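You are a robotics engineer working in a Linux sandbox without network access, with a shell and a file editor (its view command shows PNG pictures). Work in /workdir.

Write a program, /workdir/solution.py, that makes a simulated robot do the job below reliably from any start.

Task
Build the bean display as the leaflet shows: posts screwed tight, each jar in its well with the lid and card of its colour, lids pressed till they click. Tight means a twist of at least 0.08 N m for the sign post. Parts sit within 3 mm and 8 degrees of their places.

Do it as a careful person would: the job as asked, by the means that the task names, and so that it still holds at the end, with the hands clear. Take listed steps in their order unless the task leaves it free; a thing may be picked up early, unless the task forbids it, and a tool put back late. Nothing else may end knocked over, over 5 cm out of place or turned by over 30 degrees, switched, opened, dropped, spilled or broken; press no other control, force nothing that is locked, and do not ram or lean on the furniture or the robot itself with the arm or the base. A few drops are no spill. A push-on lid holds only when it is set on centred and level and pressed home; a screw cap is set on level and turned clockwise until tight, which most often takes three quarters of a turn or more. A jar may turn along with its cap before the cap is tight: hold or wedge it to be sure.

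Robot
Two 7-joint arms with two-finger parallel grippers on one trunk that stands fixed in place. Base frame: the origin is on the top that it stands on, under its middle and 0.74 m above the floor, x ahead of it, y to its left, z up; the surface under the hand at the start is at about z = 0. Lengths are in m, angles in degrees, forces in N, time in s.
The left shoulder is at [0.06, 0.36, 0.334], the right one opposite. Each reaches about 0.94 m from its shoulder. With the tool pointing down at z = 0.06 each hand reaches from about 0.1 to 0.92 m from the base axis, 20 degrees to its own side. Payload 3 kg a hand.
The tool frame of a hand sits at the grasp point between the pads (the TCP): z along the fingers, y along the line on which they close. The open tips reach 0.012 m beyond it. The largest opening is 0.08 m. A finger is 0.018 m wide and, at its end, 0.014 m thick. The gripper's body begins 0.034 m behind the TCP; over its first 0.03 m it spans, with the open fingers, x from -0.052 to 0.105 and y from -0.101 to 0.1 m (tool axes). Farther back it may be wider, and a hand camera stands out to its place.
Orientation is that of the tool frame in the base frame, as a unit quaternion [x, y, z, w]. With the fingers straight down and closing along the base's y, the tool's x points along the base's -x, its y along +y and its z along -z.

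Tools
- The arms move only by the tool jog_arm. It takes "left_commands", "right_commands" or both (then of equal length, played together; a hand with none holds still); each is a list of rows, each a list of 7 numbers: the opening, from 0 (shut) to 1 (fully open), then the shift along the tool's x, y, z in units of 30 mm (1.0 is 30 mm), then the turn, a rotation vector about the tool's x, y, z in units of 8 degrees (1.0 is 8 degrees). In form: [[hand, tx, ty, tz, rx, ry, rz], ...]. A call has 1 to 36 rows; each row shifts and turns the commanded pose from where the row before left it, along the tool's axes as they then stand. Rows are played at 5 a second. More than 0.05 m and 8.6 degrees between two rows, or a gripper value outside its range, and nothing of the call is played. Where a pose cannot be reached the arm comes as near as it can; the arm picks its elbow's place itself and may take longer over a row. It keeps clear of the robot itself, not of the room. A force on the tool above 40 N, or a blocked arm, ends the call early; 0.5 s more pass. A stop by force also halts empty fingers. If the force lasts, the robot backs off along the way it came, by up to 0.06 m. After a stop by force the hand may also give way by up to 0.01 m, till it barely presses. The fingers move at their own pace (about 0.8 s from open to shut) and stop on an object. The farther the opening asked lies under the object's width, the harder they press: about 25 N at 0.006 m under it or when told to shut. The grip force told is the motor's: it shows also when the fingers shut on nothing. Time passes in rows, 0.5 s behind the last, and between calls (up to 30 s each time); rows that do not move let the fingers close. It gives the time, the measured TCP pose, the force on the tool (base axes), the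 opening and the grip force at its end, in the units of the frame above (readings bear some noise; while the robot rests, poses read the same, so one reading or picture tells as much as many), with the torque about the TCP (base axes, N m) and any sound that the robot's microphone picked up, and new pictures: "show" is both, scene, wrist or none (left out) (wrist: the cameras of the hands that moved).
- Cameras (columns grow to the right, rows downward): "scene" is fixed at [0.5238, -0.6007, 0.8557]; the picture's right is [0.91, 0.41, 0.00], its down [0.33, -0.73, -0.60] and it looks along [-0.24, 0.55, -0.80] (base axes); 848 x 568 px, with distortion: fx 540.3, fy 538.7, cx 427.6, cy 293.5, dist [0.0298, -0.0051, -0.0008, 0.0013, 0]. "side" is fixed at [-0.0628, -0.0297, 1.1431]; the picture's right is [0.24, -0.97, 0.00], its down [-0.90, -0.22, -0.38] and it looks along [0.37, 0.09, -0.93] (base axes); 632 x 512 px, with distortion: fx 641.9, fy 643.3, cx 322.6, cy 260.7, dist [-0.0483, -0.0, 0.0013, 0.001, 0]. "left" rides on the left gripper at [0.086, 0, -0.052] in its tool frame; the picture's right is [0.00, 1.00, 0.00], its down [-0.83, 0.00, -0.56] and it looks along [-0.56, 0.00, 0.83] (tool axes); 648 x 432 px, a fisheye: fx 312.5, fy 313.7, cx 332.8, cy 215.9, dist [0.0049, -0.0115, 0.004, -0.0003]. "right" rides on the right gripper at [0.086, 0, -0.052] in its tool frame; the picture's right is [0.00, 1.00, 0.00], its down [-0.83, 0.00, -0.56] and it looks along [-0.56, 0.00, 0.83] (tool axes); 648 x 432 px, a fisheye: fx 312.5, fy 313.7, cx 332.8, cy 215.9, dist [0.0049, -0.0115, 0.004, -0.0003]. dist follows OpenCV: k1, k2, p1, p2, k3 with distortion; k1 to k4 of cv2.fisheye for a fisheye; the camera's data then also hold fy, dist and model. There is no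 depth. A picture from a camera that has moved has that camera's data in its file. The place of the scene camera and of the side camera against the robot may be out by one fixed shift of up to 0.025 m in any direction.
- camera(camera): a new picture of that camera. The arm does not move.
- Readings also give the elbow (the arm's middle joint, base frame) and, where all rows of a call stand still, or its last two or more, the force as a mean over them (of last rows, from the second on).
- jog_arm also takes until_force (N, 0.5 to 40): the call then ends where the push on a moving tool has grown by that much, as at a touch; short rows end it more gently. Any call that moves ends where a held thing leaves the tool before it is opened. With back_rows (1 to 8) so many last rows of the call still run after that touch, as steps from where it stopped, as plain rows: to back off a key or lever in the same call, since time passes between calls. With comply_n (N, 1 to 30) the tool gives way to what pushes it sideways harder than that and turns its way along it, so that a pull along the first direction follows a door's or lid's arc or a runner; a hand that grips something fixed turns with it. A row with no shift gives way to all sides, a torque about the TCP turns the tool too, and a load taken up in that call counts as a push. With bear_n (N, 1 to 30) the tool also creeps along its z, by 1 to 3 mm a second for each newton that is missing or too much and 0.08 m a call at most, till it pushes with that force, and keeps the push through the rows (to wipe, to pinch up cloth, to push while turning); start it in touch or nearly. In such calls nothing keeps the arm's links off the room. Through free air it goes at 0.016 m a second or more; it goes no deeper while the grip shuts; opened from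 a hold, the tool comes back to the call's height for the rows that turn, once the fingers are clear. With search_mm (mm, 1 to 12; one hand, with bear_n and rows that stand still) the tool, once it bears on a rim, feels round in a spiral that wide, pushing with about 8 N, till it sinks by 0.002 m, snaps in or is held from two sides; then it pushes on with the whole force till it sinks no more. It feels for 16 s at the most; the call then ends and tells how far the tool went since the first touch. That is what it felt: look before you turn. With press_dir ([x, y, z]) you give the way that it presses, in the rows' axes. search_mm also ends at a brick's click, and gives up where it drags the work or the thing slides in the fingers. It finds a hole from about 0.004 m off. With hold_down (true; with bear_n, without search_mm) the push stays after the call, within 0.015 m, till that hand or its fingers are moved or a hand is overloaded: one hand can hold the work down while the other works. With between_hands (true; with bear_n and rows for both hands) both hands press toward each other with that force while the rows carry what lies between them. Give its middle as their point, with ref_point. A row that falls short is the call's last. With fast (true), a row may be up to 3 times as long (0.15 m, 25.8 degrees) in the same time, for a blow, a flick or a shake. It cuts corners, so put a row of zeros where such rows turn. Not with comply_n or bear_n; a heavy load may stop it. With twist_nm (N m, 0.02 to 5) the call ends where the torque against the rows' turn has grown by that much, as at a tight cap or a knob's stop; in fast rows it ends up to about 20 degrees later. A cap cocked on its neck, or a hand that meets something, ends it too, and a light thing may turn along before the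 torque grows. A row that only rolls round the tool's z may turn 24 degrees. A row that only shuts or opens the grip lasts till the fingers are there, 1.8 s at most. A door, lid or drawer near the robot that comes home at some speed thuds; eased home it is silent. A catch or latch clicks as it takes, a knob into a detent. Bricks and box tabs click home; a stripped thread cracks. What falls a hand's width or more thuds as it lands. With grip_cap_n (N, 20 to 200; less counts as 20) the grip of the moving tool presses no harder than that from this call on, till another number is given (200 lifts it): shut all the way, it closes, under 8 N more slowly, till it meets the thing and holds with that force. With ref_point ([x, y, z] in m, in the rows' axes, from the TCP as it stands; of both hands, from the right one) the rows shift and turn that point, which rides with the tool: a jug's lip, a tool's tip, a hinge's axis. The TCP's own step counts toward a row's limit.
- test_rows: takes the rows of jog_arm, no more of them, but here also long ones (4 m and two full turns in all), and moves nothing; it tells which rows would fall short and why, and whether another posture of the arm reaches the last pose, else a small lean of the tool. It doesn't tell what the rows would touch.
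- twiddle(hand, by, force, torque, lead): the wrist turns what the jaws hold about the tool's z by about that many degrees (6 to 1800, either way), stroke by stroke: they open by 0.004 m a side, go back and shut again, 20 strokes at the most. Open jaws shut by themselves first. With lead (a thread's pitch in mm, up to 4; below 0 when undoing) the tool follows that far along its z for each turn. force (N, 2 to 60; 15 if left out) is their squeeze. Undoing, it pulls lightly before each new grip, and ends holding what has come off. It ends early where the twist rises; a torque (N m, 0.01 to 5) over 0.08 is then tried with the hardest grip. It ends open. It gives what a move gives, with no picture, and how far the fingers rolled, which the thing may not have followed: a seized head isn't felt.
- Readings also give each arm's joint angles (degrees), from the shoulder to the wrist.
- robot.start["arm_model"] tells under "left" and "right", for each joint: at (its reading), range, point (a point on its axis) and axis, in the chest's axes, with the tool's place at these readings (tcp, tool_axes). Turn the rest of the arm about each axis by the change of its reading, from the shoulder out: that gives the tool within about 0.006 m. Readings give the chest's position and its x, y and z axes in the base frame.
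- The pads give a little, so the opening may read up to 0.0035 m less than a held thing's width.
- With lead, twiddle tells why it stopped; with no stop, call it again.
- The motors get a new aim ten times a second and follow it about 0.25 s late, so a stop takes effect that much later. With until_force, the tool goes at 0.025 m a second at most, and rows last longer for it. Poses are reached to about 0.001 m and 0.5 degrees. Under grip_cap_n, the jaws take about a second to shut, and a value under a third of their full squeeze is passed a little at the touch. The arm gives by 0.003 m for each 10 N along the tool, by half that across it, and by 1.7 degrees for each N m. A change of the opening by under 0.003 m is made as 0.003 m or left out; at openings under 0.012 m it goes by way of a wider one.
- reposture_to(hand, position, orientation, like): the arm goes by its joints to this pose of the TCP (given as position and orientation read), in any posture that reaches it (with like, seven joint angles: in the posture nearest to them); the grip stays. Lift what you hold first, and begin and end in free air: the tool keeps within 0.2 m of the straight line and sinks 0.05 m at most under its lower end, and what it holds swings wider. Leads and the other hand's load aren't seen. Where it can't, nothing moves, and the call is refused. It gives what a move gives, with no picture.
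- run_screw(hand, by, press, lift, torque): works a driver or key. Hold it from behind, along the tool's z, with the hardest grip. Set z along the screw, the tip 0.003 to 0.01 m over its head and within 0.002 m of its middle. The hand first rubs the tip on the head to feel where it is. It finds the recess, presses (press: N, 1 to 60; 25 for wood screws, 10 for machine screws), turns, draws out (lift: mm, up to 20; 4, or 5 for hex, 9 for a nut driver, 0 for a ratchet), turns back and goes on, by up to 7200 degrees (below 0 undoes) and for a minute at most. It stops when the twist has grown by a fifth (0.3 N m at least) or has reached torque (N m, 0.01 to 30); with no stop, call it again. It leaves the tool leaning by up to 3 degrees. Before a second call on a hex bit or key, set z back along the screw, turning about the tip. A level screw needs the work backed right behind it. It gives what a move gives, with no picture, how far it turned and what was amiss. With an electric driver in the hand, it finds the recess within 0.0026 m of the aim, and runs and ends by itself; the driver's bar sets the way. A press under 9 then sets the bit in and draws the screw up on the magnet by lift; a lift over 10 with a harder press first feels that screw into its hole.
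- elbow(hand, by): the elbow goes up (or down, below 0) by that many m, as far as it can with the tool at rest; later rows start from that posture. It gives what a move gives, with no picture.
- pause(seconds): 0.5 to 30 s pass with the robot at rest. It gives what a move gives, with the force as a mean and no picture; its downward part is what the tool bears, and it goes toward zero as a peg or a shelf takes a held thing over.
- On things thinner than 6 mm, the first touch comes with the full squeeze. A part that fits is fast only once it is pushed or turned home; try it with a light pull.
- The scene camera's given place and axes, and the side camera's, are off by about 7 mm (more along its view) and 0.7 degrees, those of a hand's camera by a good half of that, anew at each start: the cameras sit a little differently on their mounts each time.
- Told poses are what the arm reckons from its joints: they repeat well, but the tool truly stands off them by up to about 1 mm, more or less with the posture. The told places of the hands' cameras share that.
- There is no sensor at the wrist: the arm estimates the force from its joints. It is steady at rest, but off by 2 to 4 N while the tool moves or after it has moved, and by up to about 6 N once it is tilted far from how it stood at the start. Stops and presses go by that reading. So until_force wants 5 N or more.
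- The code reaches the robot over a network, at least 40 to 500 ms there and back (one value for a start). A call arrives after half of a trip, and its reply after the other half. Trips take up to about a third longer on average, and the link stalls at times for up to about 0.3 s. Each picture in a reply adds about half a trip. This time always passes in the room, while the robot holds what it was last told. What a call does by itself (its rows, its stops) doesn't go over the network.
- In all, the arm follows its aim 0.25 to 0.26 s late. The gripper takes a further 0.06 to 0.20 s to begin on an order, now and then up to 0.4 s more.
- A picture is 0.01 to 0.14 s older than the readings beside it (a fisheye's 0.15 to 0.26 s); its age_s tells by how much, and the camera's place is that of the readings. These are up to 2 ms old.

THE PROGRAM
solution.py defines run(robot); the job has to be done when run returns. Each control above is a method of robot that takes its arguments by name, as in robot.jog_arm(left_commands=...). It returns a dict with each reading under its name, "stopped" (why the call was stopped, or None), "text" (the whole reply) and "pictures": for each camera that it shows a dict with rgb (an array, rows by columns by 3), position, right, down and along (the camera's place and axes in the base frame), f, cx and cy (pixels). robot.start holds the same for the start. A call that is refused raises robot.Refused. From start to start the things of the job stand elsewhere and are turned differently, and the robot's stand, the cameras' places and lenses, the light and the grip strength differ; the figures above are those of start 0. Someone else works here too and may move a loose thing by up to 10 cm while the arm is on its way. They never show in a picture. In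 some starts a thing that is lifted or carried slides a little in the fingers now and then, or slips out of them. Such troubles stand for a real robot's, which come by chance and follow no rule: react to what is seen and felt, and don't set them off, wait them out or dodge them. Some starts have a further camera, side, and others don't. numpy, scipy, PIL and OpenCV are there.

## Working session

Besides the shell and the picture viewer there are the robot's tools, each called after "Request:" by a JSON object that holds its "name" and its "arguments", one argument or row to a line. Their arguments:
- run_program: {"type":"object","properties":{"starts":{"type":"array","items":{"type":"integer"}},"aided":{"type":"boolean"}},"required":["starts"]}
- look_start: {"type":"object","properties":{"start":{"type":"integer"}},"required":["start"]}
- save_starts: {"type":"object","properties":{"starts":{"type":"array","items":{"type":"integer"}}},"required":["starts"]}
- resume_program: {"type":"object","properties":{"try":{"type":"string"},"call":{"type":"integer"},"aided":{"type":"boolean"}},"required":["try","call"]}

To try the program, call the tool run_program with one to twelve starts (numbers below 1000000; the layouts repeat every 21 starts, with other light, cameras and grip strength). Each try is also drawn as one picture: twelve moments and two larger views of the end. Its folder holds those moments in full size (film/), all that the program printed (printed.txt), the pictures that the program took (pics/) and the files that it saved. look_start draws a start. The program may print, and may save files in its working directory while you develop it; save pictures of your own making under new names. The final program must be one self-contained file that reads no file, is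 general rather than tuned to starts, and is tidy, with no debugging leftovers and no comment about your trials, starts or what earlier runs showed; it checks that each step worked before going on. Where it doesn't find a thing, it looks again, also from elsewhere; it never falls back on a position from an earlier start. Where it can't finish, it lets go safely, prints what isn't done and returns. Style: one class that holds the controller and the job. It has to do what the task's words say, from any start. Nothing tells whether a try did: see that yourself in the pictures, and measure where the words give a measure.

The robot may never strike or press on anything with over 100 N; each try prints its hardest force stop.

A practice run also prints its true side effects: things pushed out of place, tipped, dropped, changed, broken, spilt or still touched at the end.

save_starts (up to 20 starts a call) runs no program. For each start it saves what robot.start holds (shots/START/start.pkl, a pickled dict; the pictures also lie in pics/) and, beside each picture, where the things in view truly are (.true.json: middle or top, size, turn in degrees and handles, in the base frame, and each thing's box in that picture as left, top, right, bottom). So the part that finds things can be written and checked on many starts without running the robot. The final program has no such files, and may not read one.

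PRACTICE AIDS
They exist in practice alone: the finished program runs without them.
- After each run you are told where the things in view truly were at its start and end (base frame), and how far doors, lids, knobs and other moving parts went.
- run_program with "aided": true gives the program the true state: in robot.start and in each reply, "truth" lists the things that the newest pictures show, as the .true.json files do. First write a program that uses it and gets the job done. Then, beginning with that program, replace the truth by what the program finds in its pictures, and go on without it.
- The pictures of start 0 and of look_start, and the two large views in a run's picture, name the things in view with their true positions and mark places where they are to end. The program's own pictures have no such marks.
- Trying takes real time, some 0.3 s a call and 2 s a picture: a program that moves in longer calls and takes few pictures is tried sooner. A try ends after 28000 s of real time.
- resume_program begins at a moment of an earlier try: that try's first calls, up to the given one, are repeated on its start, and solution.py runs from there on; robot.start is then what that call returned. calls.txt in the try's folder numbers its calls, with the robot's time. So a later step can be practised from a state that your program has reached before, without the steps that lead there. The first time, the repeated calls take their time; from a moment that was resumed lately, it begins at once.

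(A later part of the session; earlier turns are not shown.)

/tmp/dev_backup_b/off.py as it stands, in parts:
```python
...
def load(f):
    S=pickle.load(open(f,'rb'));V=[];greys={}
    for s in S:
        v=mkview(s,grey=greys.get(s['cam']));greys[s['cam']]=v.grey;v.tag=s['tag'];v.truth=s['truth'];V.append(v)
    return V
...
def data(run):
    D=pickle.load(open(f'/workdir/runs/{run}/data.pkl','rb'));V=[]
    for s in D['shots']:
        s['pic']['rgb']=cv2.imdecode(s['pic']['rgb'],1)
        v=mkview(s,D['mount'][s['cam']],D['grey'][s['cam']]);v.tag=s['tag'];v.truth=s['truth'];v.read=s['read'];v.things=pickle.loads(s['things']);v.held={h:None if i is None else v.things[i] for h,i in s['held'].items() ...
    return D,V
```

```bash
cd /workdir/runs; grep -v 'FORCE' 027_start24/log.txt | cut -c1-200 | sed -n '46,120p'; cd ../dev; cat show.py; cat off.py; python3 show.py 027_start24 27r 27 28r 28
```

```text
-- ckpt 106 == post [267.9 127.6  18. ] -> [ 251.8 -302.1   28. ] left pitch 0 grip [  0.   0. 136.] cost 2.1 t=302 cpu=28
      #26 confirms post m0.81 c1.00 d[ 0.9 -0.   0. ] r[0. 0. 0.]
      #27 track_base base m0.97 c0.38 d[ 0.2 -0.4  0. ] r[0.   0.   0.11]
      #27 sight_load post m0.55 c0.77 d[-0.1 -0.6 -1. ] r[-0.24  0.23  0.  ]
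      #27 sight_load post m0.61 c0.79 d[-0.3 -0.9 -7. ] r[-0.33  0.29 -0.  ]
   [159] lower False off [ 0.1  0.  24.7] F [-0.4 -1.5  1.5] w 0.0067
      #28 track_base base m0.82 c0.83 d[-0.8  0.1  0. ] r[ 0.    0.   -0.23]
      #28 sight_load post m0.58 c0.78 d[-2.   0.8 -0.6] r[ 0.35  0.67 -0.  ]
      #28 sight_load post m0.61 c0.80 d[-2.7  1.3 -5.1] r[ 0.55  1.04 -0.  ]
   [199] lower False off [ 0.6 -0.4 25. ] F [ 0.1 -0.6 -0.1] w 0.0065
      #29 track_base base m0.96 c0.45 d[ 0.4 -0.3  0. ] r[0.   0.   0.09]
      #29 sight_load post m0.32 c0.78 d[ 2.3 -1.   0. ] r[-0.26 -0.79 -0.  ]
      #29 sight_load post m0.28 c0.81 d[-5.9  2.1 -8.5] r[0.87 2.42 0.  ]
   [242] lower False off [ 0.1 -0.1 30.4] F [-1.4 -1.6  0.3] w 0.0067
      #30 track_base base m0.91 c0.67 d[-0.1  0.   0. ] r[ 0.    0.   -0.04]
      #30 sight_load post m0.52 c0.81 d[-0.2  1.2 -0.8] r[ 0.46  0.02 -0.  ]
      #30 sight_load post m0.59 c0.83 d[ 0.2  2.5 -8.3] r[ 0.98 -0.09  0.  ]
   [285] lower False off [ 0.8  0.3 23.5] F [-2.1 -1.9  1.4] w 0.0067
      #31 track_base base m0.96 c0.94 d[ 0.9 -0.7  0. ] r[ 0.    0.   -0.06]
      #31 sight_load post m0.59 c0.78 d[-0.7 -0.5 -0.8] r[-0.06  0.04  0.  ]
      #31 sight_load post m0.62 c0.80 d[-5.8  4.6 -1.5] r[ 2.29  2.34 -0.01]
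   [331] lower False off [ 0.6 -0.9 19.5] F [-0.8 -2.7  1.1] w 0.0067
      #32 track_base base m0.95 c0.89 d[-0.  0.  0.] r[0.   0.   0.03]
      #32 sight_load post m0.62 c0.80 d[-0.8  0.3 -1.2] r[-0.01  0.25  0.01]
      #32 sight_load post m0.61 c0.80 d[-3.7  5.7 -3.8] r[ 2.65  1.63 -0.  ]
   [372] lower False off [ 0.7 -0.2 23.2] F [ 0.5 -3.1 -0.7] w 0.0067
      #33 track_base base m0.86 c0.16 d[-0.  -0.2  0. ] r[0.   0.   0.03]
      #33 sight_load post m0.20 c0.80 d[-2.5 -1.1 -1.1] r[-0.36  0.6   0.  ]
      #33 sight_load post m0.60 c0.80 d[-25.3 -14.2   4.7] r[-5.94 10.38  0.01]
      #34 track_base base m0.97 c0.28 d[-0.  -0.6  0. ] r[0.   0.   0.03]
      #34 sight_load post m0.52 c0.80 d[-2.1  0.6 -1.1] r[0.25 0.67 0.02]
      #34 sight_load post m0.48 c0.81 d[ 3.3 -2.  -4.5] r[-0.87 -1.63 -0.  ]
   [419] lower False off [ 0.6 -0.3 18.2] F [-0.8 -2.9  0.3] w 0.0067
      #35 track_base base m0.85 c0.83 d[0.3 0.5 0. ] r[ 0.    0.   -0.02]
      #35 sight_load post m0.62 c0.80 d[-4.1 -1.6 -1. ] r[-0.59  1.36 -0.04]
      #35 sight_load post m0.63 c0.83 d[-0.3  0.3 -5.3] r[ 0.2  -0.23 -0.01]
      #36 track_base base m0.86 c0.84 d[0.1 0.3 0. ] r[0.   0.   0.02]
      #36 sight_load post m0.64 c0.81 d[-0.6 -0.1 -0.8] r[-0.09  0.12  0.  ]
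      #36 sight_load post m0.65 c0.82 d[ 1.   0.9 -6.5] r[ 0.4  -0.64 -0.  ]
   [434] SHORT left by [0.1 0.1 3.3] [-0.17  0.09 -0.12] at [270.  127.8 175.7] q [  10.8  -28.8   40.2  167.5   39.5   44.3 -134. ] | []
   [436] SHORT left by [0.1 0.8 3.4] [-0.2  -0.27 -0.11] at [267.4 127.9 175.8] q [  11.6  -29.4   40.2  168.    39.9   44.1 -133.7] | []
   [438] SHORT left by [0.8 0.4 3. ] [ 0.05  0.15 -0.14] at [270.7 129.4 175.4] q [  10.9  -28.7   39.8  167.4   38.9   44.4 -133.7] | []
   [440] SHORT left by [0.6 0.4 3.3] [-0.25  0.08  0.35] at [269.5 127.1 175.7] q [  11.3  -28.6   39.8  167.5   39.3   44.1 -133.2] | []
   [442] SHORT left by [0.8 0.4 3. ] [-0.39 -0.44 -0.2 ] at [268.3 128.5 175.4] q [  12.   -29.1   39.5  168.    39.6   43.7 -133.8] | []
   [444] SHORT left by [0.1 0.2 3.1] [ 0.27  0.21 -0.16] at [271.  128.7 175.5] q [  11.3  -28.4   39.4  167.3   38.3   44.2 -133.3] | []
   [446] SHORT left by [0.7 0.5 3.1] [-0.03  0.01 -0.13] at [267.8 126.7 175.5] q [  12.1  -28.6   39.3  167.6   39.    44.  -133.1] | []
   [448] SHORT left by [ 0.2 -0.9  2.9] [ 0.22 -0.38  0.34] at [269.4 128.5 175.3] q [  12.   -28.7   39.4  167.8   38.5   43.6 -132.5] | []
   [463] lower False off [-3.  -1.7 14.8] F [-0.8 -1.1  0.2] w 0.0067
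Traceback (most recent call last):
  File "solution.py", line 1773, in guarded
    try: f(b)
         ~^^^
  File "solution.py", line 1786, in f
    b.assemble()
    ~~~~~~~~~~^^
  File "solution.py", line 1675, in assemble
    self.do_step(kind)
    ~~~~~~~~~~~~^^^^^^
  File "solution.py", line 1664, in do_step
    if not self.carry_out(thing, plan, thing is failed):
           ~~~~~~~~~~~~~~^^^^^^^^^^^^^^^^^^^^^^^^^^^^^^
  File "solution.py", line 1738, in carry_out
    r=super().carry_out(thing,plan,*a)
  File "solution.py", line 1626, in carry_out
    raise RuntimeError(f"a {thing.kind} could be neither seated nor put back")
RuntimeError: a post could be neither seated nor put back
from off import *
# show.py run idx... : raw views with outline overlay of things near the hand
D,V=data(sys.argv[1]);ims=[]
for i in sys.argv[2:]:
    raw=i.endswith('r');v=V[int(i.rstrip('r'))]
    b=BeanDisplay.__new__(BeanDisplay);b.things=v.things;b.held={h:None for h in HANDS}
    im=cv2.resize(np.clip(v.rgb*1.15,0,255).astype(np.uint8),None,fx=1.25,fy=1.25,interpolation=cv2.INTER_CUBIC)
    for t in [] if raw else v.things:
        if t.kind in OUTLINES and np.linalg.norm(t.p-v.p)<.35:
            rows,n=showing(v,t,b.bulks([t]))
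            if len(rows)>5:
                off,sure,_=find_edges(v,t,rows,2.5)
                for u,o,s in zip(project(v,OUTLINES[t.kind].point[rows]@t.R.T+t.p),off,sure):
                    cv2.circle(im,tuple((((u+.5)*1.25-.5)*16).astype(int)),10,(0,255,255) if s>.4 and abs(o)<1.5 else (255,0,255),-1,cv2.LINE_AA,4)
    cv2.putText(im,f'{i} call {v.tag} {v.hand}',(5,20),0,.6,(255,255,0),1);ims.append(im)
sheet(ims,min(2,len(ims)))
import sys;sys.path.insert(0,'/workdir/dev')
from main import *
import pickle,glob,time
from truth import truth
from mont import mont
np.set_printoptions(precision=2,suppress=True,linewidth=200)
def mkview(s,mount=np.zeros(6),grey=None):
    pic=s['pic'];h=s['cam'];rd=s['read']
    rgb=pic['rgb'].astype(np.float32)
    if grey is None:
        c=rgb[20:280:4,80:570:4].reshape(-1,3)+1;grey=np.median(c/c[:,1:2],0)
    R=Rotation.from_matrix(np.array([pic['right'],pic['down'],pic['along']]).T).as_matrix()
    tp,tR=np.array(rd[h+'_position']),Rotation.from_quat(rd[h+'_orientation']).as_matrix()
    return Record(hand=h,rgb=(rgb/grey).astype(np.float32),p=pic['position']+R@mount[:3],R=R@turn_matrix(mount[3:]),told_p=pic['position'],told_R=R,lens=np.r_[pic['dist'][::-1],1],focal=np.array([pic['f'],pic['fy']]),centre=np.array([pic['cx'],pic['cy']]),maps={},solids=placed(hand_solids(rd[h+'_width']),tp,tR)+FEET+MAST,grey=grey)
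def draw(v,things,solids=[],scale=2,reach=2):
    im=cv2.resize(np.clip(v.rgb,0,255).astype(np.uint8),None,fx=scale,fy=scale,interpolation=cv2.INTER_CUBIC)
    for t in things:
        rows,n=showing(v,t,solids)
        if len(rows)<2: continue
        off,sure,_=find_edges(v,t,rows,reach)
        uv=project(v,OUTLINES[t.kind].point[rows]@t.R.T+t.p)
        for u,o,s in zip(uv,off,sure):
            cv2.circle(im,tuple((((u+.5)*scale-.5)*16).astype(int)),16,(0,255,255) if s>.4 and abs(o)<1.5 else (255,0,255),-1,cv2.LINE_AA,4)
    return im
def rec(kind,p,yaw=0,colour=None): return part(kind,p,spin(UP,yaw),colour)

def load(f):
    S=pickle.load(open(f,'rb'));V=[];greys={}
    for s in S:
        v=mkview(s,grey=greys.get(s['cam']));greys[s['cam']]=v.grey;v.tag=s['tag'];v.truth=s['truth'];V.append(v)
    return V
def calib(V,verbose=False):
    first=[v for v in V if v.tag in('first','survey 2')][0] if V[0].tag!='first' else V[0]
    base=find_bar([first],'base','wood',BASE_HALF,BASE_TOP);out=[]
    for h in HANDS:
        W=[v for v in V if v.hand==h]
        if not W: continue
        G=[fit([v],base,free(.02,.02,.02,2,2,3),(14,8,4,2.5,2),[]) for v in W]
        use=[(v,g) for v,g in zip(W,G) if g.match>.7 and g.cover>.6]
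        m,p,R=solve_mount(*zip(*use))
        for v in W: mounted(v,m)
        res=np.array([fit([v],Record(**{**vars(base),'p':p,'R':R}),free(.003,.003,.003,0,0,1),(3,2),[]).p-p for v,g in use])
        if verbose: print(h,len(use),m[:3]*1000,m[3:],'base',p*1000,heading(R).round(2),'res',res.std(0)*1000)
        out.append((p,R))
    base.p,base.R=np.mean([o[0] for o in out],0),out[0][1]
    return base
FILES=[f for f in sorted(glob.glob('/workdir/runs/00[78]_*/shots.pkl')) if int(f.split('start')[1].split('/')[0]) not in(2,6,7)]
NAMES={'house':'red','highland':'green','filter':'blue','valley':'yellow'}
def truths(st):
    out=[]
    for t in truth(st):
        k=t['name'].split()[-1];out.append((k,NAMES.get(t['name'].split()[0]),np.array(t['centre']),t['yaw']))
    return out
def startof(f): return int(f.split('start')[1].split('/')[0])
def crop(v,t,solids=[],size=None,px=230,z=.03):
    c=project(v,t.p+z*UP);d=np.linalg.norm(v.p-t.p);r=(size or .05)*312/d
    sc=px/(2*r);M=np.array([[sc,0,px/2-c[0]*sc],[0,sc,px/2-c[1]*sc]])
    im=cv2.warpAffine(np.clip(v.rgb*1.3,0,255).astype(np.uint8),M,(px,px),flags=cv2.INTER_CUBIC)
    rows,n=showing(v,t,solids)
    if len(rows)>1:
        off,sure,_=find_edges(v,t,rows,2.5);uv=project(v,OUTLINES[t.kind].point[rows]@t.R.T+t.p)
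        for u,o,s in zip(uv,off,sure):
            cv2.circle(im,tuple(((M@np.r_[u,1])*16).astype(int)),14,(0,255,255) if s>.4 and abs(o)<1.5 else (255,0,255),-1,cv2.LINE_AA,4)
    return im
def sheet(ims,cols=8,out='/workdir/dev/out/a.png'):
    while len(ims)%cols: ims.append(np.zeros_like(ims[0]))
    cv2.imwrite(out,np.vstack([np.hstack(ims[i:i+cols]) for i in range(0,len(ims),cols)])[...,::-1])
def data(run):
    D=pickle.load(open(f'/workdir/runs/{run}/data.pkl','rb'));V=[]
    for s in D['shots']:
        s['pic']['rgb']=cv2.imdecode(s['pic']['rgb'],1)
        v=mkview(s,D['mount'][s['cam']],D['grey'][s['cam']]);v.tag=s['tag'];v.truth=s['truth'];v.read=s['read'];v.things=pickle.loads(s['things']);v.held={h:None if i is None else v.things[i] for h,i in s['held'].items()};V.append(v)
    return D,V
```

View /workdir/dev/out/a.png

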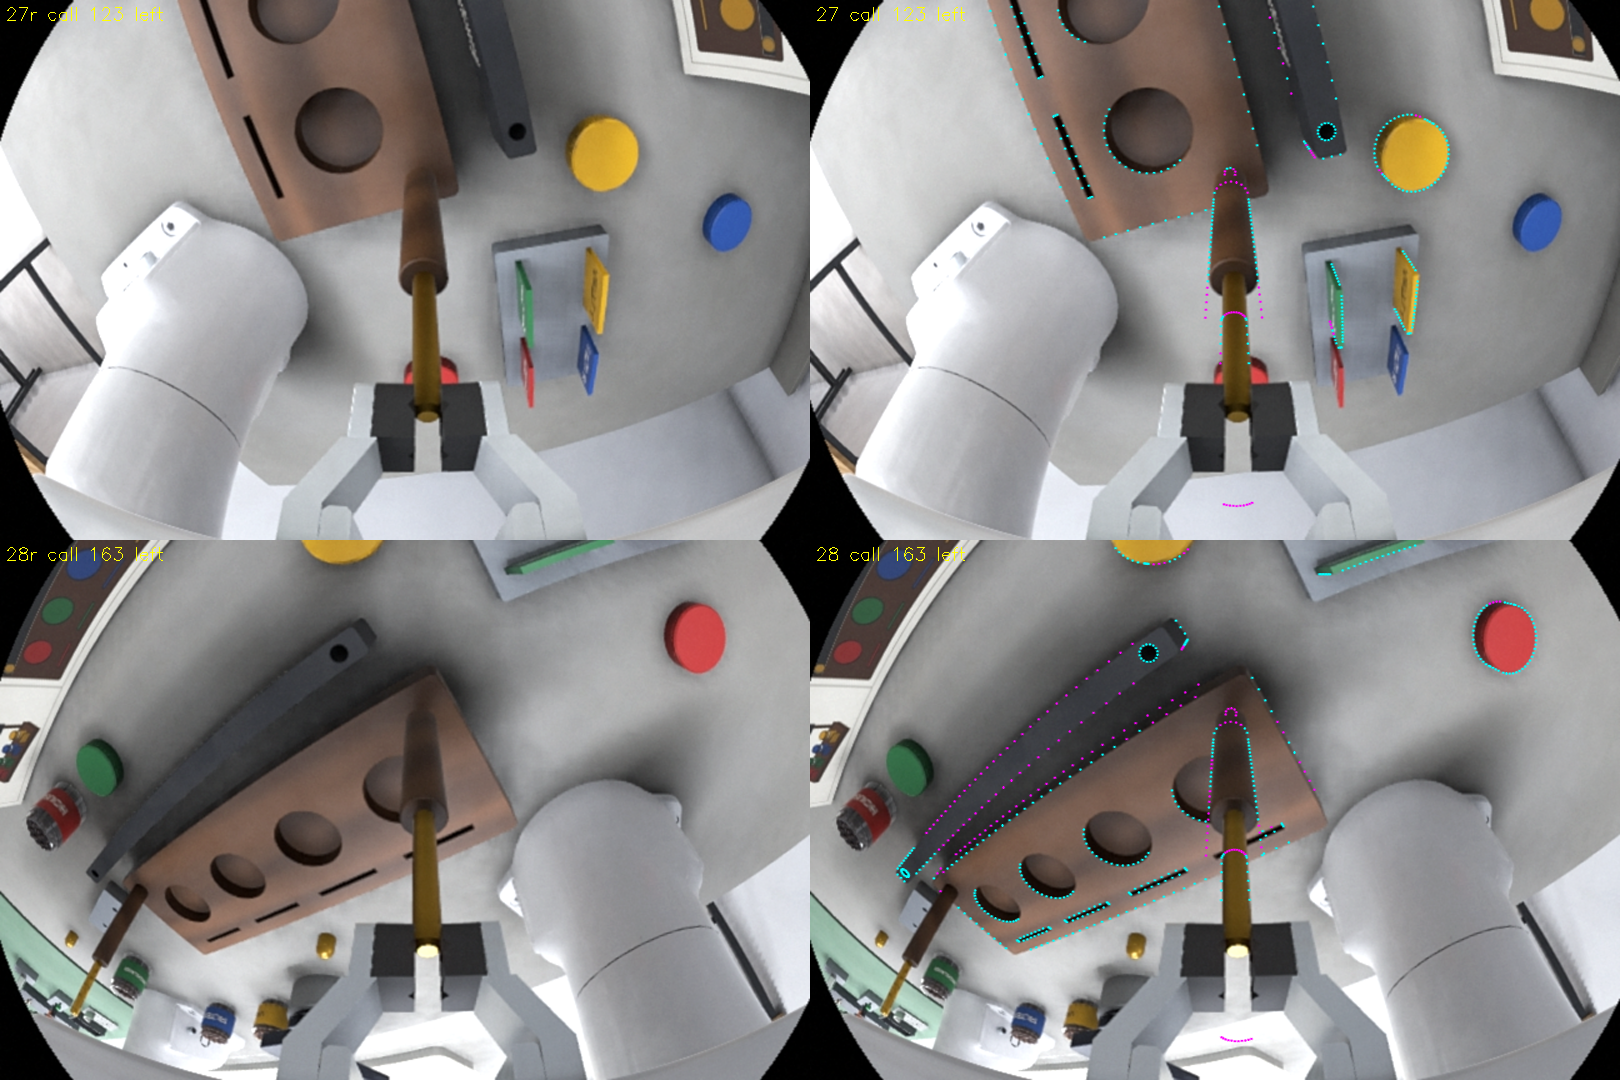

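```bash
cd /workdir/runs; cut -c1-200 027_start32/log.txt | tail -42 | grep -v '^  File\|^    [a-z~^]\|^  *[~^]*$'
```

```text
-- ckpt 222 == green jar [207.6 405.8   0. ] -> [260.  171.4  14. ] left pitch 52 grip [-0. -0. 49.] cost 6.5 t=636 cpu=63
      #46 confirms green jar m0.00 c0.00 d[0. 0. 0.] r[0. 0. 0.]
      #47 track_base base m0.96 c0.46 d[1.7 1.1 0. ] r[ 0.    0.   -0.06]
      #47 sight_load green jar m0.00 c0.00 d[0. 0. 0.] r[0. 0. 0.]
      #47 sight_load green jar m0.00 c0.00 d[0. 0. 0.] r[0. 0. 0.]
   [241] jog_arm left stopped in row 13 (left hand): FORCE [263.4 172.8  62.8] [-0.3 -0.9  0.4]
   [241] lower True off [ 1.   0.3 -0. ] F [-0.3 -0.9  0.4] w 0.05
      #48 track_base base m0.97 c0.48 d[ 0.1 -0.4  0. ] r[ 0.    0.   -0.03]
      #48 sits green jar m0.00 c0.00 d[0. 0. 0.] r[0. 0. 0.]
   SITS FALSE
      #50 confirms green jar m0.13 c1.00 d[ 1.6 -0.2  0. ] r[0. 0. 0.]
      #51 confirms green jar m0.16 c2.00 d[ 1.5 -0.4  0. ] r[0. 0. 0.]
      #52 confirms green jar m0.24 c3.00 d[0.3 0.2 0. ] r[0. 0. 0.]
      #53 confirms green jar m0.27 c4.00 d[0.3 0.6 0. ] r[0. 0. 0.]
      #54 confirms green jar m0.27 c4.00 d[0.3 0.6 0. ] r[0. 0. 0.]
      #56 confirms green jar m0.24 c5.26 d[0.3 0.5 0. ] r[0. 0. 0.]
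      #56 confirms green jar m0.24 c5.26 d[0.3 0.5 0. ] r[0. 0. 0.]
      #58 confirms green jar m0.24 c5.26 d[0.3 0.5 0. ] r[0. 0. 0.]
      #60 confirms green jar m0.25 c5.76 d[0.4 0.3 0. ] r[0. 0. 0.]
      #61 confirms green jar m0.28 c6.49 d[0.4 0.3 0. ] r[0. 0. 0.]
      #62 confirms green jar m0.28 c7.11 d[0.4 0.5 0. ] r[0. 0. 0.]
      #63 confirms green jar m0.30 c7.80 d[0.3 0.6 0. ] r[0. 0. 0.]
      #64 confirms green jar m0.30 c7.80 d[0.3 0.6 0. ] r[0. 0. 0.]
      #66 confirms green jar m0.29 c8.04 d[0.3 0.5 0. ] r[0. 0. 0.]
      #67 confirms green jar m0.29 c8.04 d[0.3 0.5 0. ] r[0. 0. 0.]
   RELOCATE green jar False [0. 0. 0.]
Traceback (most recent call last):
RuntimeError: a jar was lost
```

```bash
cd /workdir/runs; for s in 39 41; do echo "=== $s"; cut -c1-200 027_start$s/log.txt | awk '/== finial/{n++} n>=1' | grep -v '^  File\|^    [a-z~^]\|^  *[~^]*$' | tail -70; done
```

```text
=== 39
-- ckpt 409 == finial [514.7 182.4   0. ] -> [298.6  94.4 167.9] left pitch 0 grip [ 0.  0. 22.] cost 2.1 t=1086 cpu=76
      #69 confirms finial m0.89 c1.00 d[ 0.5 -0.6  0. ] r[0. 0. 0.]
      #70 track_base base m0.77 c0.32 d[-0.3 -0.3  0. ] r[0. 0. 0.]
      #70 sight_load finial m0.75 c0.65 d[ 0.4 -1.1 -0.6] r[-0.47 -0.01 -0.  ]
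      #70 sight_load finial m0.80 c0.65 d[ 0.4 -1.3 -0.4] r[-2.76 -0.03 -0.  ]
      #70 centred pin m0.87 c1.00 d[0.3 0.6 0. ] r[0. 0. 0.]
   [423] lower True off [-0.1 -0.8  0.1] F [ 0.8 -1.1  3. ] w 0.0188
      #71 track_base base m0.69 c0.38 d[ 0.2 -0.1  0. ] r[ 0.  0. -0.]
      #71 sits finial m0.68 c1.00 d[-0.1  0.6  0.8] r[ 0.29 -0.04  0.  ]
-- ckpt 426 == finial [ 402.7 -168.3    0. ] -> [ 301.8 -236.   167.9] left pitch -15 grip [ 0.  0. 22.] cost 3.3 t=1128 cpu=81
      #72 confirms finial m0.99 c1.00 d[-0.3 -0.6  0. ] r[0. 0. 0.]
      #73 track_base base m0.74 c0.07 d[0.4 0.5 0. ] r[0.   0.   0.05]
      #73 sight_load finial m0.55 c0.71 d[ 0.3 -0.2  0.9] r[-0.08 -0.01  0.  ]
      #73 sight_load finial m0.54 c0.71 d[ 0.3 -0.2  1. ] r[-0.64 -0.01  0.  ]
      #73 centred pin m0.95 c1.00 d[-0.9  2.   0. ] r[0. 0. 0.]
   [443] SHORT left by [ 0.3 -0.5  3.1] [-0.11  0.02  0.21] at [ 302.4 -235.3  190.8] q [ 63.9  20.8   3.6 117.1   9.2  28.5 -29.7] | []
   [443] lower True off [ 0.3 -0.5  1.1] F [0.5 0.5 1.5] w 0.0188
   [444] SHORT left by [ 0.3 -0.6  3. ] [0.05 0.02 0.21] at [ 302.4 -235.4  190.7] q [ 63.9  20.8   3.6 117.    9.1  28.6 -29.5] | []
      #74 track_base base m0.65 c0.09 d[ 0.1 -0.   0. ] r[0.   0.   0.02]
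      #74 sits finial m0.01 c1.00 d[ 0.6 -0.3  0.2] r[ 0.01  0.02 -0.  ]
   SITS FALSE
      #76 confirms finial m0.09 c1.35 d[-2.7  5.1  0. ] r[0. 0. 0.]
      #77 confirms finial m0.03 c2.48 d[0.  0.4 0. ] r[0. 0. 0.]
      #78 confirms finial m0.03 c2.48 d[0.  0.4 0. ] r[0. 0. 0.]
      #79 confirms finial m0.06 c2.86 d[2.2 6.3 0. ] r[0. 0. 0.]
      #80 confirms finial m0.10 c3.31 d[5.4 2.9 0. ] r[0. 0. 0.]
      #82 confirms finial m0.04 c5.00 d[0.6 4.9 0. ] r[0. 0. 0.]
      #84 confirms finial m0.04 c5.00 d[0.6 4.9 0. ] r[0. 0. 0.]
      #85 confirms finial m0.09 c5.86 d[5.6 2.8 0. ] r[0. 0. 0.]
      #87 confirms finial m0.08 c7.42 d[3.4 6.4 0. ] r[0. 0. 0.]
      #89 confirms finial m0.08 c7.42 d[3.4 6.4 0. ] r[0. 0. 0.]
      #91 confirms finial m0.08 c7.42 d[3.4 6.4 0. ] r[0. 0. 0.]
      #91 confirms finial m0.08 c7.42 d[3.4 6.4 0. ] r[0. 0. 0.]
      #91 confirms finial m0.08 c7.42 d[3.4 6.4 0. ] r[0. 0. 0.]
      #92 confirms finial m0.08 c7.42 d[3.4 6.4 0. ] r[0. 0. 0.]
      #93 confirms finial m0.08 c7.42 d[3.4 6.4 0. ] r[0. 0. 0.]
   RELOCATE finial False [0. 0. 0.]
Traceback (most recent call last):
RuntimeError: a finial was lost
=== 41
-- ckpt 504 == finial [427.2 -77.3   0. ] -> [298.6 194.8 168. ] left pitch 15 grip [-0. -0. 22.] cost 3.6 t=1190 cpu=86
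      #80 confirms finial m0.77 c1.00 d[-0.3  0.7  0. ] r[0. 0. 0.]
   [515] reposture_to left stopped (left hand): the held thing left the tool [414.2   0.5 169.1] [ 0.3 -0.8  0.9]
   [515] heard thud
   TRAVEL FAILED left [ 27.8  -33.65   2.62 160.46   9.59  66.6   24.71] from [ 32.5   9.9  10.2 131.8  14.4  45.1  52. ]
      #82 confirms finial m0.00 c0.88 d[0. 0. 0.] r[0. 0. 0.]
   RELOCATE finial True [   7.5  -18.2 -147.1]
   CARRY_OUT FAILED
-- ckpt 520 == finial [422.3 -17.6   0. ] -> [298.6 194.8 168. ] right pitch 15 grip [-0. -0. 22.] cost 3.4 t=1225 cpu=92
      #83 confirms finial m0.36 c1.00 d[-1.1 -1.7  0. ] r[0. 0. 0.]
      #85 confirms finial m0.47 c2.00 d[ 0.3 -0.5  0. ] r[0. 0. 0.]
   RELOCATE finial True [ 0.3 -0.5  0. ]
   CARRY_OUT FAILED
-- ckpt 530 == finial [422.6 -18.2   0. ] -> [298.6 194.8 168. ] right pitch 15 grip [-0. -0. 22.] cost 3.4 t=1246 cpu=98
      #86 confirms finial m0.36 c1.00 d[-1.6 -1.1  0. ] r[0. 0. 0.]
      #88 confirms finial m0.46 c2.00 d[-1.1 -0.6  0. ] r[0. 0. 0.]
   RELOCATE finial True [-1.1 -0.6  0. ]
   CARRY_OUT FAILED
-- ckpt 537 == finial [421.5 -18.7   0. ] -> [298.6 194.8 168. ] right pitch 15 grip [-0. -0. 22.] cost 3.4 t=1262 cpu=104
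      #89 confirms finial m0.37 c1.00 d[-0.8 -0.9  0. ] r[0. 0. 0.]
      #91 confirms finial m0.48 c2.00 d[0.5 0.1 0. ] r[0. 0. 0.]
   RELOCATE finial True [0.5 0.1 0. ]
   CARRY_OUT FAILED
-- ckpt 544 == finial [422.  -18.6   0. ] -> [298.6 194.8 168. ] right pitch 15 grip [-0. -0. 22.] cost 3.4 t=1279 cpu=109
      #92 confirms finial m0.38 c1.00 d[-0.5 -0.6  0. ] r[0. 0. 0.]
      #94 confirms finial m0.50 c2.00 d[-0.6  0.2  0. ] r[0. 0. 0.]
   RELOCATE finial True [-0.6  0.2  0. ]
   CARRY_OUT FAILED
-- ckpt 551 == finial [421.4 -18.4   0. ] -> [298.6 194.8 168. ] right pitch 15 grip [-0. -0. 22.] cost 3.4 t=1295 cpu=115
      #95 confirms finial m0.38 c1.00 d[-0.5 -1.   0. ] r[0. 0. 0.]
      #97 confirms finial m0.48 c2.00 d[-0.  -0.2  0. ] r[0. 0. 0.]
   RELOCATE finial True [-0.  -0.2  0. ]
   CARRY_OUT FAILED
-- ckpt 558 == finial [421.3 -18.6   0. ] -> [298.6 194.8 168. ] right pitch 15 grip [-0. -0. 22.] cost 3.4 t=1312 cpu=120
      #98 confirms finial m0.36 c1.00 d[-0.2 -1.1  0. ] r[0. 0. 0.]
      #100 confirms finial m0.51 c2.00 d[ 0.5 -0.   0. ] r[0. 0. 0.]
   RELOCATE finial True [ 0.5 -0.   0. ]
   CARRY_OUT FAILED
-- ckpt 565 == finial [421.8 -18.6   0. ] -> [298.6 194.8 168. ] right pitch 15 grip [-0. -0. 22.] cost 3.4 t=1328 cpu=126
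      #101 confirms finial m0.36 c1.00 d[-1.1 -0.7  0. ] r[0. 0. 0.]
      #103 confirms finial m0.49 c2.00 d[1.  0.2 0. ] r[0. 0. 0.]
   RELOCATE finial True [1.  0.2 0. ]
   CARRY_OUT FAILED
-- ckpt 572 == finial [422.8 -18.4   0. ] -> [298.6 194.8 168. ] right pitch 15 grip [-0. -0. 22.] cost 3.4 t=1344 cpu=131
      #104 confirms finial m0.37 c1.00 d[-1.7 -0.9  0. ] r[0. 0. 0.]
      #106 confirms finial m0.54 c2.00 d[-1.  -0.1  0. ] r[0. 0. 0.]
   RELOCATE finial True [-1.  -0.1  0. ]
   CARRY_OUT FAILED
-- ckpt 579 == finial [421.7 -18.5   0. ] -> [298.6 194.8 168. ] right pitch 15 grip [-0. -0. 22.] cost 3.4 t=1360 cpu=137
      #107 confirms finial m0.42 c1.00 d[-0.9 -1.   0. ] r[0. 0. 0.]
      #109 confirms finial m0.47 c2.00 d[1.2 0.6 0. ] r[0. 0. 0.]
   RELOCATE finial True [1.2 0.6 0. ]
   CARRY_OUT FAILED
-- ckpt 586 == finial [422.9 -17.8   0. ] -> [298.6 194.8 168. ] right pitch 15 grip [-0. -0. 22.] cost 3.4 t=1377 cpu=142
      #110 confirms finial m0.34 c1.00 d[-2.1 -1.8  0. ] r[0. 0. 0.]
      #112 confirms finial m0.53 c2.00 d[-0.2 -0.1  0. ] r[0. 0. 0.]
   RELOCATE finial True [-0.2 -0.1  0. ]
   CARRY_OUT FAILED
-- ckpt 593 == finial [422.7 -17.9   0. ] -> [298.6 194.8 168. ] right pitch 15 grip [-0. -0. 22.] cost 3.4 t=1393 cpu=148
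      #113 confirms finial m0.35 c1.00 d[-1.3 -1.1  0. ] r[0. 0. 0.]
      #115 confirms finial m0.49 c2.00 d[-0.8 -1.   0. ] r[0. 0. 0.]
   RELOCATE finial True [-0.8 -1.   0. ]
   CARRY_OUT FAILED
-- ckpt 600 == finial [421.9 -18.9   0. ] -> [298.6 194.8 168. ] right pitch 15 grip [-0. -0. 22.] cost 3.4 t=1409 cpu=153
      #116 confirms finial m0.36 c1.00 d[-1.  -0.5  0. ] r[0. 0. 0.]
      #118 confirms finial m0.51 c2.00 d[-0.2  0.5  0. ] r[0. 0. 0.]
   RELOCATE finial True [-0.2  0.5  0. ]
   CARRY_OUT FAILED
Traceback (most recent call last):
RuntimeError: no way was found to seat each finial
```

```bash
cd /workdir/runs; grep -H 'left the tool\|thud\|above 40\|40 N\|RELOCATE\|SLIDE\|DRAG\|TRAVEL\|REFUSED' 025_*/log.txt 027_*/log.txt | grep -v start41 | cut -c1-190 | head -70; echo; for d in 025_* 027_*; do echo $d $(grep -c '== ' $d/log.txt) lowerFalse $(grep -c 'lower False' $d/log.txt) fails $(grep -c 'CARRY_OUT F' $d/log.txt); done
```

```text
025_start14/log.txt:   RELOCATE green jar True [76.9 15.8  0. ]
025_start14/log.txt:   [161] REFUSED reposture_to it found no way there; nothing moved left [  8.99 -22.98  -5.71 106.65 -45.77  46.8  -49.09] [0.6  0.41 0.74] from [  0.2 -35.   -0.1  94.9 
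025_start14/log.txt:   RELOCATE yellow jar True [-0.5  0.   0. ]
025_start14/log.txt:   TRAVEL FAILED left [  35.15   42.36   39.61  105.72  -39.06   30.64 -174.21] from [  64.1    6.5   -9.5  158.2 -157.4  -29.  -161.3]
025_start14/log.txt:   TRAVEL FAILED left [  72.69   33.2     0.48  108.51    0.77   23.3  -182.85] from [  64.1    6.5   -9.5  158.2 -157.4  -29.  -161.3]
025_start14/log.txt:   TRAVEL FAILED left [ 82.76  36.75  -8.14  98.79 -14.56  42.01 -93.25] from [  64.1    6.5   -9.5  158.2 -157.4  -29.  -161.3]
025_start14/log.txt:   TRAVEL FAILED left [  67.38    6.53  -12.64  158.32 -156.95  -28.96 -161.88] from [  64.1    6.5   -9.5  158.2 -157.4  -29.  -161.3]
025_start14/log.txt:   TRAVEL FAILED left [  67.38    6.53  -12.64  158.32 -156.95  -28.96 -161.88] from [  64.1    6.5   -9.5  158.2 -157.4  -29.  -161.3]
025_start14/log.txt:   TRAVEL FAILED right [ -21.82    4.85   66.49  160.79  143.48  -30.   -206.  ] from [ 69.3  18.8  13.9 132.9  22.8  24.7  91.7]
025_start14/log.txt:   TRAVEL FAILED right [ -21.82    4.85   66.49  160.79  143.48  -30.   -206.  ] from [ 69.3  18.8  13.9 132.9  22.8  24.7  91.7]
025_start14/log.txt:   TRAVEL FAILED right [ -21.82    4.85   66.49  160.79  143.48  -30.   -206.  ] from [ 69.3  18.8  13.9 132.9  22.8  24.7  91.7]
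025_start14/log.txt:   TRAVEL FAILED right [100.7  -13.34 -71.49 161.72 149.72 -25.71  57.67] from [ 47.7  24.2  35.7 128.4 -25.4  34.5  42.4]
025_start14/log.txt:   TRAVEL FAILED right [100.7  -13.34 -71.49 161.72 149.72 -25.71  57.67] from [ 47.7  24.2  35.7 128.4 -25.4  34.5  42.4]
025_start14/log.txt:   TRAVEL FAILED right [ 99.79 -12.38 -71.17 161.4  151.71 -25.35  70.2 ] from [ 47.7  24.2  35.7 128.4 -25.4  34.5  42.4]
025_start14/log.txt:   [284] REFUSED reposture_to it found no way there; nothing moved right [ 45.57  10.22   2.32 141.25 146.58 -26.4  -83.37] [ 0.36 -0.17  0.14] from [ 41.  -19.9  -0.6  6
025_start14/log.txt:   [285] REFUSED reposture_to it found no way there; nothing moved right [ 45.57  10.22   2.32 141.25 146.58 -26.4  -83.37] [ 0.36 -0.17  0.14] from [ 41.  -19.9  -0.6  6
025_start21/log.txt:   RELOCATE red jar True [ 0.4 -0.6  0. ]
025_start21/log.txt:   RELOCATE red jar True [ 0.7 -0.5  0. ]
025_start21/log.txt:   RELOCATE blue jar True [-29.3 -60.3   0. ]
025_start22/log.txt:   TRAVEL FAILED right [  62.58   -1.91   -0.    153.96   -0.     27.96 -117.74] from [  32.     7.1  -47.1  162.6 -157.9  -13.7 -171.4]
025_start22/log.txt:   TRAVEL FAILED right [  61.42   -2.45   -0.    154.65   -0.     27.81 -193.91] from [  32.     7.1  -47.1  162.6 -157.9  -13.7 -171.4]
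025_start22/log.txt:   TRAVEL FAILED right [ 61.9   -0.39  -0.01 151.98  -0.    28.41 -13.43] from [  32.     7.1  -47.1  162.6 -157.9  -13.7 -171.4]
025_start22/log.txt:   TRAVEL FAILED right [ -45.35   12.65   96.66  159.87  -38.56    9.99 -167.98] from [  -1.2   14.8  -20.4  155.8 -154.9  -26.6 -180.8]
025_start22/log.txt:   TRAVEL FAILED right [ 53.91  -3.16   9.87 157.71  37.14  17.43 103.68] from [  -1.2   14.8  -20.4  155.8 -154.9  -26.6 -180.8]
025_start22/log.txt:   TRAVEL FAILED right [ 74.99  -2.71 -13.38 155.49 -35.84  23.94 -86.2 ] from [  -1.2   14.8  -20.4  155.8 -154.9  -26.6 -180.8]
025_start22/log.txt:   TRAVEL FAILED right [ 61.05  -0.69  -0.   152.31  -0.    28.39  45.69] from [  31.6    6.5  -45.9  162.8 -159.8  -13.6 -168.6]
025_start22/log.txt:   TRAVEL FAILED right [ -36.06   22.31   91.12  151.67  -40.44   35.83 -195.56] from [  31.6    6.5  -45.9  162.8 -159.8  -13.6 -168.6]
025_start22/log.txt:   TRAVEL FAILED right [  61.52   -2.34   -0.    154.43   -0.     27.91 -193.84] from [  31.6    6.5  -45.9  162.8 -159.8  -13.6 -168.6]
025_start22/log.txt:   TRAVEL FAILED right [ 76.47  -1.82 -13.1  153.31 -32.26  29.17 -73.59] from [   2.2   14.6  -24.2  156.5 -153.1  -26.4 -182.7]
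025_start22/log.txt:   TRAVEL FAILED right [ 53.94  -3.07   9.9  157.64  37.14  17.41 103.65] from [   2.2   14.6  -24.2  156.5 -153.1  -26.4 -182.7]
025_start22/log.txt:   TRAVEL FAILED right [ -45.08   12.52   96.54  159.87  -38.26    9.89 -168.17] from [   2.2   14.6  -24.2  156.5 -153.1  -26.4 -182.7]
025_start22/log.txt:   TRAVEL FAILED right [  62.46   -2.06   -0.    154.     -0.     28.05 -132.93] from [  32.8    6.6  -46.2  162.7 -159.6  -13.5 -167.9]
025_start22/log.txt:   TRAVEL FAILED right [ 61.99  -0.48  -0.01 151.96  -0.    28.52 -13.41] from [  32.8    6.6  -46.2  162.7 -159.6  -13.5 -167.9]
025_start22/log.txt:   TRAVEL FAILED right [ 60.97  -0.95  -0.   152.57  -0.    28.38  60.57] from [  32.8    6.6  -46.2  162.7 -159.6  -13.5 -167.9]
025_start23/log.txt:   RELOCATE yellow jar True [1.3 0.6 0. ]
027_start24/log.txt:   [78] DRAG base [ 19.4 -24.8   0. ] [-1.9  3.8 -1.8]
027_start25/log.txt:   [455] jog_arm left stopped in row 1 (left hand): the force on the tool passed its limit at 40 N (the readings are from after the stop) [ 210.2 -219.3   82.5] [-3.5  2.
027_start26/log.txt:   [375] REFUSED reposture_to it found no way there; nothing moved right [119.55 -67.81 -81.49 169.37 -64.53 109.82  18.23] [ 0.21 -0.27  0.14] from [ 42.8 -20.1  -1.6  7
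027_start26/log.txt:   [376] REFUSED reposture_to it found no way there; nothing moved right [119.55 -67.81 -81.49 169.37 -64.53 109.82  18.23] [ 0.21 -0.27  0.14] from [ 42.8 -20.1  -1.6  7
027_start26/log.txt:   [377] REFUSED reposture_to it found no way there; nothing moved right [119.55 -67.81 -81.49 169.37 -64.53 109.82  18.23] [ 0.21 -0.27  0.14] from [ 42.8 -20.1  -1.6  7
027_start26/log.txt:   [378] REFUSED reposture_to it found no way there; nothing moved right [119.55 -67.81 -81.49 169.37 -64.53 109.82  18.23] [ 0.21 -0.27  0.14] from [ 42.8 -20.1  -1.6  7
027_start26/log.txt:   [379] REFUSED reposture_to it found no way there; nothing moved right [119.55 -67.81 -81.49 169.37 -64.53 109.82  18.23] [ 0.21 -0.27  0.14] from [ 42.8 -20.1  -1.6  7
027_start26/log.txt:   [380] REFUSED reposture_to it found no way there; nothing moved right [119.55 -67.81 -81.49 169.37 -64.53 109.82  18.23] [ 0.21 -0.27  0.14] from [ 42.8 -20.1  -1.6  7
027_start26/log.txt:   [381] REFUSED reposture_to it found no way there; nothing moved right [119.55 -67.81 -81.49 169.37 -64.53 109.82  18.23] [ 0.21 -0.27  0.14] from [ 42.8 -20.1  -1.6  7
027_start26/log.txt:   [382] REFUSED reposture_to it found no way there; nothing moved right [119.55 -67.81 -81.49 169.37 -64.53 109.82  18.23] [ 0.21 -0.27  0.14] from [ 42.8 -20.1  -1.6  7
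027_start26/log.txt:   [383] REFUSED reposture_to it found no way there; nothing moved right [119.55 -67.81 -81.49 169.37 -64.53 109.82  18.23] [ 0.21 -0.27  0.14] from [ 42.8 -20.1  -1.6  7
027_start26/log.txt:   TRAVEL FAILED right [119.55 -67.81 -81.49 169.37 -64.53 109.82  18.23] from [122.5 -62.4 -78.9 166.3 -60.3 106.3  17. ]
027_start26/log.txt:   [384] REFUSED reposture_to it found no way there; nothing moved right [119.55 -67.81 -81.49 169.37 -64.53 109.82  18.23] [ 0.21 -0.27  0.14] from [ 42.8 -20.1  -1.6  7
027_start26/log.txt:   [385] REFUSED reposture_to it found no way there; nothing moved right [119.55 -67.81 -81.49 169.37 -64.53 109.82  18.23] [ 0.21 -0.27  0.14] from [ 42.8 -20.1  -1.6  7
027_start26/log.txt:   [386] REFUSED reposture_to it found no way there; nothing moved right [119.55 -67.81 -81.49 169.37 -64.53 109.82  18.23] [ 0.21 -0.27  0.14] from [ 42.8 -20.1  -1.6  7
027_start26/log.txt:   [387] REFUSED reposture_to it found no way there; nothing moved right [119.55 -67.81 -81.49 169.37 -64.53 109.82  18.23] [ 0.21 -0.27  0.14] from [ 42.8 -20.1  -1.6  7
027_start26/log.txt:   [388] REFUSED reposture_to it found no way there; nothing moved right [119.55 -67.81 -81.49 169.37 -64.53 109.82  18.23] [ 0.21 -0.27  0.14] from [ 42.8 -20.1  -1.6  7
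027_start26/log.txt:   [389] REFUSED reposture_to it found no way there; nothing moved right [119.55 -67.81 -81.49 169.37 -64.53 109.82  18.23] [ 0.21 -0.27  0.14] from [ 42.8 -20.1  -1.6  7
027_start26/log.txt:   [389] REFUSED reposture_to it found no way there; nothing moved right [119.55 -67.81 -81.49 169.37 -64.53 109.82  18.23] [ 0.21 -0.27  0.14] from [ 42.8 -20.1  -1.6  7
027_start26/log.txt:   [390] REFUSED reposture_to it found no way there; nothing moved right [119.55 -67.81 -81.49 169.37 -64.53 109.82  18.23] [ 0.21 -0.27  0.14] from [ 42.8 -20.1  -1.6  7
027_start26/log.txt:   [390] REFUSED reposture_to it found no way there; nothing moved right [120.93 -70.5  -81.69 167.28 -64.81 113.31  18.62] [ 0.22 -0.27  0.14] from [ 42.8 -20.1  -1.6  7
027_start26/log.txt:   TRAVEL FAILED right [119.55 -67.81 -81.49 169.37 -64.53 109.82  18.23] from [122.3 -73.2 -81.9 165.2 -65.1 116.8  19. ]
027_start26/log.txt:   [391] REFUSED reposture_to it found no way there; nothing moved right [119.55 -67.81 -81.49 169.37 -64.53 109.82  18.23] [ 0.21 -0.27  0.14] from [ 42.8 -20.1  -1.6  7
027_start26/log.txt:   [392] REFUSED reposture_to it found no way there; nothing moved right [119.55 -67.81 -81.49 169.37 -64.53 109.82  18.23] [ 0.21 -0.27  0.14] from [ 42.8 -20.1  -1.6  7
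027_start26/log.txt:   [393] REFUSED reposture_to it found no way there; nothing moved right [119.55 -67.81 -81.49 169.37 -64.53 109.82  18.23] [ 0.21 -0.27  0.14] from [ 42.8 -20.1  -1.6  7
027_start26/log.txt:   [394] REFUSED reposture_to it found no way there; nothing moved right [119.55 -67.81 -81.49 169.37 -64.53 109.82  18.23] [ 0.21 -0.27  0.14] from [ 42.8 -20.1  -1.6  7
027_start26/log.txt:   [395] REFUSED reposture_to it found no way there; nothing moved right [119.55 -67.81 -81.49 169.37 -64.53 109.82  18.23] [ 0.21 -0.27  0.14] from [ 42.7 -20.1  -1.5  7
027_start26/log.txt:   [396] REFUSED reposture_to it found no way there; nothing moved right [119.55 -67.81 -81.49 169.37 -64.53 109.82  18.23] [ 0.21 -0.27  0.14] from [ 42.7 -20.1  -1.5  7
027_start26/log.txt:   [397] REFUSED reposture_to it found no way there; nothing moved right [119.55 -67.81 -81.49 169.37 -64.53 109.82  18.23] [ 0.21 -0.27  0.14] from [ 42.7 -20.1  -1.6  7
027_start26/log.txt:   [398] REFUSED reposture_to it found no way there; nothing moved right [119.55 -67.81 -81.49 169.37 -64.53 109.82  18.23] [ 0.21 -0.27  0.14] from [ 42.8 -20.1  -1.5  7
027_start26/log.txt:   [399] REFUSED reposture_to it found no way there; nothing moved right [119.55 -67.81 -81.49 169.37 -64.53 109.82  18.23] [ 0.21 -0.27  0.14] from [ 42.7 -20.1  -1.6  7
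027_start26/log.txt:   TRAVEL FAILED right [119.55 -67.81 -81.49 169.37 -64.53 109.82  18.23] from [121.9 -69.1 -79.6 163.7 -63.  114.3  16.5]
027_start26/log.txt:   [400] REFUSED reposture_to it found no way there; nothing moved right [119.55 -67.81 -81.49 169.37 -64.53 109.82  18.23] [ 0.21 -0.27  0.14] from [ 42.7 -20.1  -1.5  7
027_start26/log.txt:   [401] REFUSED reposture_to it found no way there; nothing moved right [119.55 -67.81 -81.49 169.37 -64.53 109.82  18.23] [ 0.21 -0.27  0.14] from [ 42.7 -20.1  -1.5  7
027_start26/log.txt:   [402] REFUSED reposture_to it found no way there; nothing moved right [119.55 -67.81 -81.49 169.37 -64.53 109.82  18.23] [ 0.21 -0.27  0.14] from [ 42.7 -20.1  -1.5  7

025_start14 24 lowerFalse 1 fails 6
025_start21 19 lowerFalse 0 fails 2
025_start22 22 lowerFalse 0 fails 5
025_start23 20 lowerFalse 4 fails 2
027_start24 3 lowerFalse 8 fails 0
027_start25 24 lowerFalse 0 fails 0
027_start26 24 lowerFalse 0 fails 11
027_start27 24 lowerFalse 1 fails 11
027_start28 24 lowerFalse 0 fails 11
027_start29 18 lowerFalse 0 fails 1
027_start30 25 lowerFalse 0 fails 15
027_start32 8 lowerFalse 0 fails 1
027_start36 19 lowerFalse 0 fails 2
027_start38 18 lowerFalse 0 fails 1
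027_start39 17 lowerFalse 0 fails 0
027_start41 30 lowerFalse 2 fails 14
```

```bash
cd /workdir/dev; cat > slides.py <<'E'
from off import *
# true in-hand shift vs. the nominal grip for every picture with a load
MID={'post':.072,'jar':.031,'lid':.0075,'card':.023,'sign':.0225,'finial':.013}
for run in sys.argv[1:]:
    D=pickle.load(open(f'/workdir/runs/{run}/data.pkl','rb'));out=[]
    for i,s in enumerate(D['shots']):
        k=s['held'].get(s['cam'])
        if k is None or not s['truth']: continue
        t=pickle.loads(s['things'])[k];c=t.p+t.R[:,2]*MID[t.kind]
        T=[np.array(u['centre']) for u in s['truth'] if u['name'].split()[-1]==t.kind]
        if not T: out.append(f'{i}:{t.kind}?');continue
        d=min([u-c for u in T],key=np.linalg.norm)
        if np.linalg.norm(d)>.0025: out.append(f'{i}:{t.kind}{(d*1000).round().astype(int)}')
    print(run,' '.join(out[:12]))
E
python3 slides.py $(cd ../runs; ls -d 025_* 027_*)
```

```text
025_start14 23:post[ -2 329 -37] 24:post[ -1 330 -38]
025_start21 20:post[ 83 130 -48] 56:lid[ 6 -8  3] 57:lid[-4 -7  4] 58:lid[-2 -8  4] 59:lid[-8  0  3] 64:card[ 1 -1  5]
025_start22 23:post[  1 330 -38]
025_start23 20:post[ 15 163 -48] 21:post[ 15 163 -48] 22:post[ 14 163 -48] 26:post[ 1 -4  3] 27:post[4 1 4] 28:post[-2  4  4]
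027_start24 27:post[ 15 329 -38] 28:post[ 14 329 -38] 29:post[ 16 329 -38] 30:post[ 15 329 -38] 31:post[  -1 -102  -28] 32:post[  -1 -102  -28] 33:post[   0 -101  -28] 34:post[  -1 -101  -28] 35:post[   0 -101  -28] 36:post[   0 -101  -28]
027_start25 23:post[  0 331 -38] 51:card[ 0 -4  4] 54:card[ 0 -1  7] 58:card[0 3 6] 61:card[0 3 7] 64:card[0 2 7] 67:card[0 2 7] 70:card[0 2 6] 73:card[0 1 6] 76:card[0 2 7] 79:card[0 2 7] 82:card[0 3 6]
027_start26 22:post[100 150 -48]
027_start27 20:post[ 76 199 -48] 46:lid[ 0  0 -5] 62:card[ 0 -6 -8] 63:card[ 0 -4 -6] 66:card[ 0 -3 11] 68:card[ 0 -2  6] 69:card[-1 -2  1] 71:card[ 0 -2  7] 72:card[ 0 -4  1] 74:card[ 0 -2  6] 75:card[ 0 -3  0] 77:card[ 0 -1  7]
027_start28 23:post[ -2 330 -38]
027_start29 23:post[   0 -330  -38]
027_start30 22:post[161 419 -48] 77:card[ 0 -3  6]
027_start32 22:post[ 87 495 -48]
027_start36 23:post[   1 -329  -37]
027_start38 20:post[113 506 -48]
027_start39 20:post[-22 139 -48]
027_start41 20:post[ 78 139 -48] 24:post[-4 -2  1] 25:post[ 4 -6  2] 53:card[ -1  -2 -12] 54:card[  1   1 -10]
```

```bash
cd /workdir/dev; python3 show.py 027_start32 46r 47r 50 52; cp out/a.png out/b.png; python3 show.py 027_start39 72 73 74r 77r
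```

```text
(no output)
```

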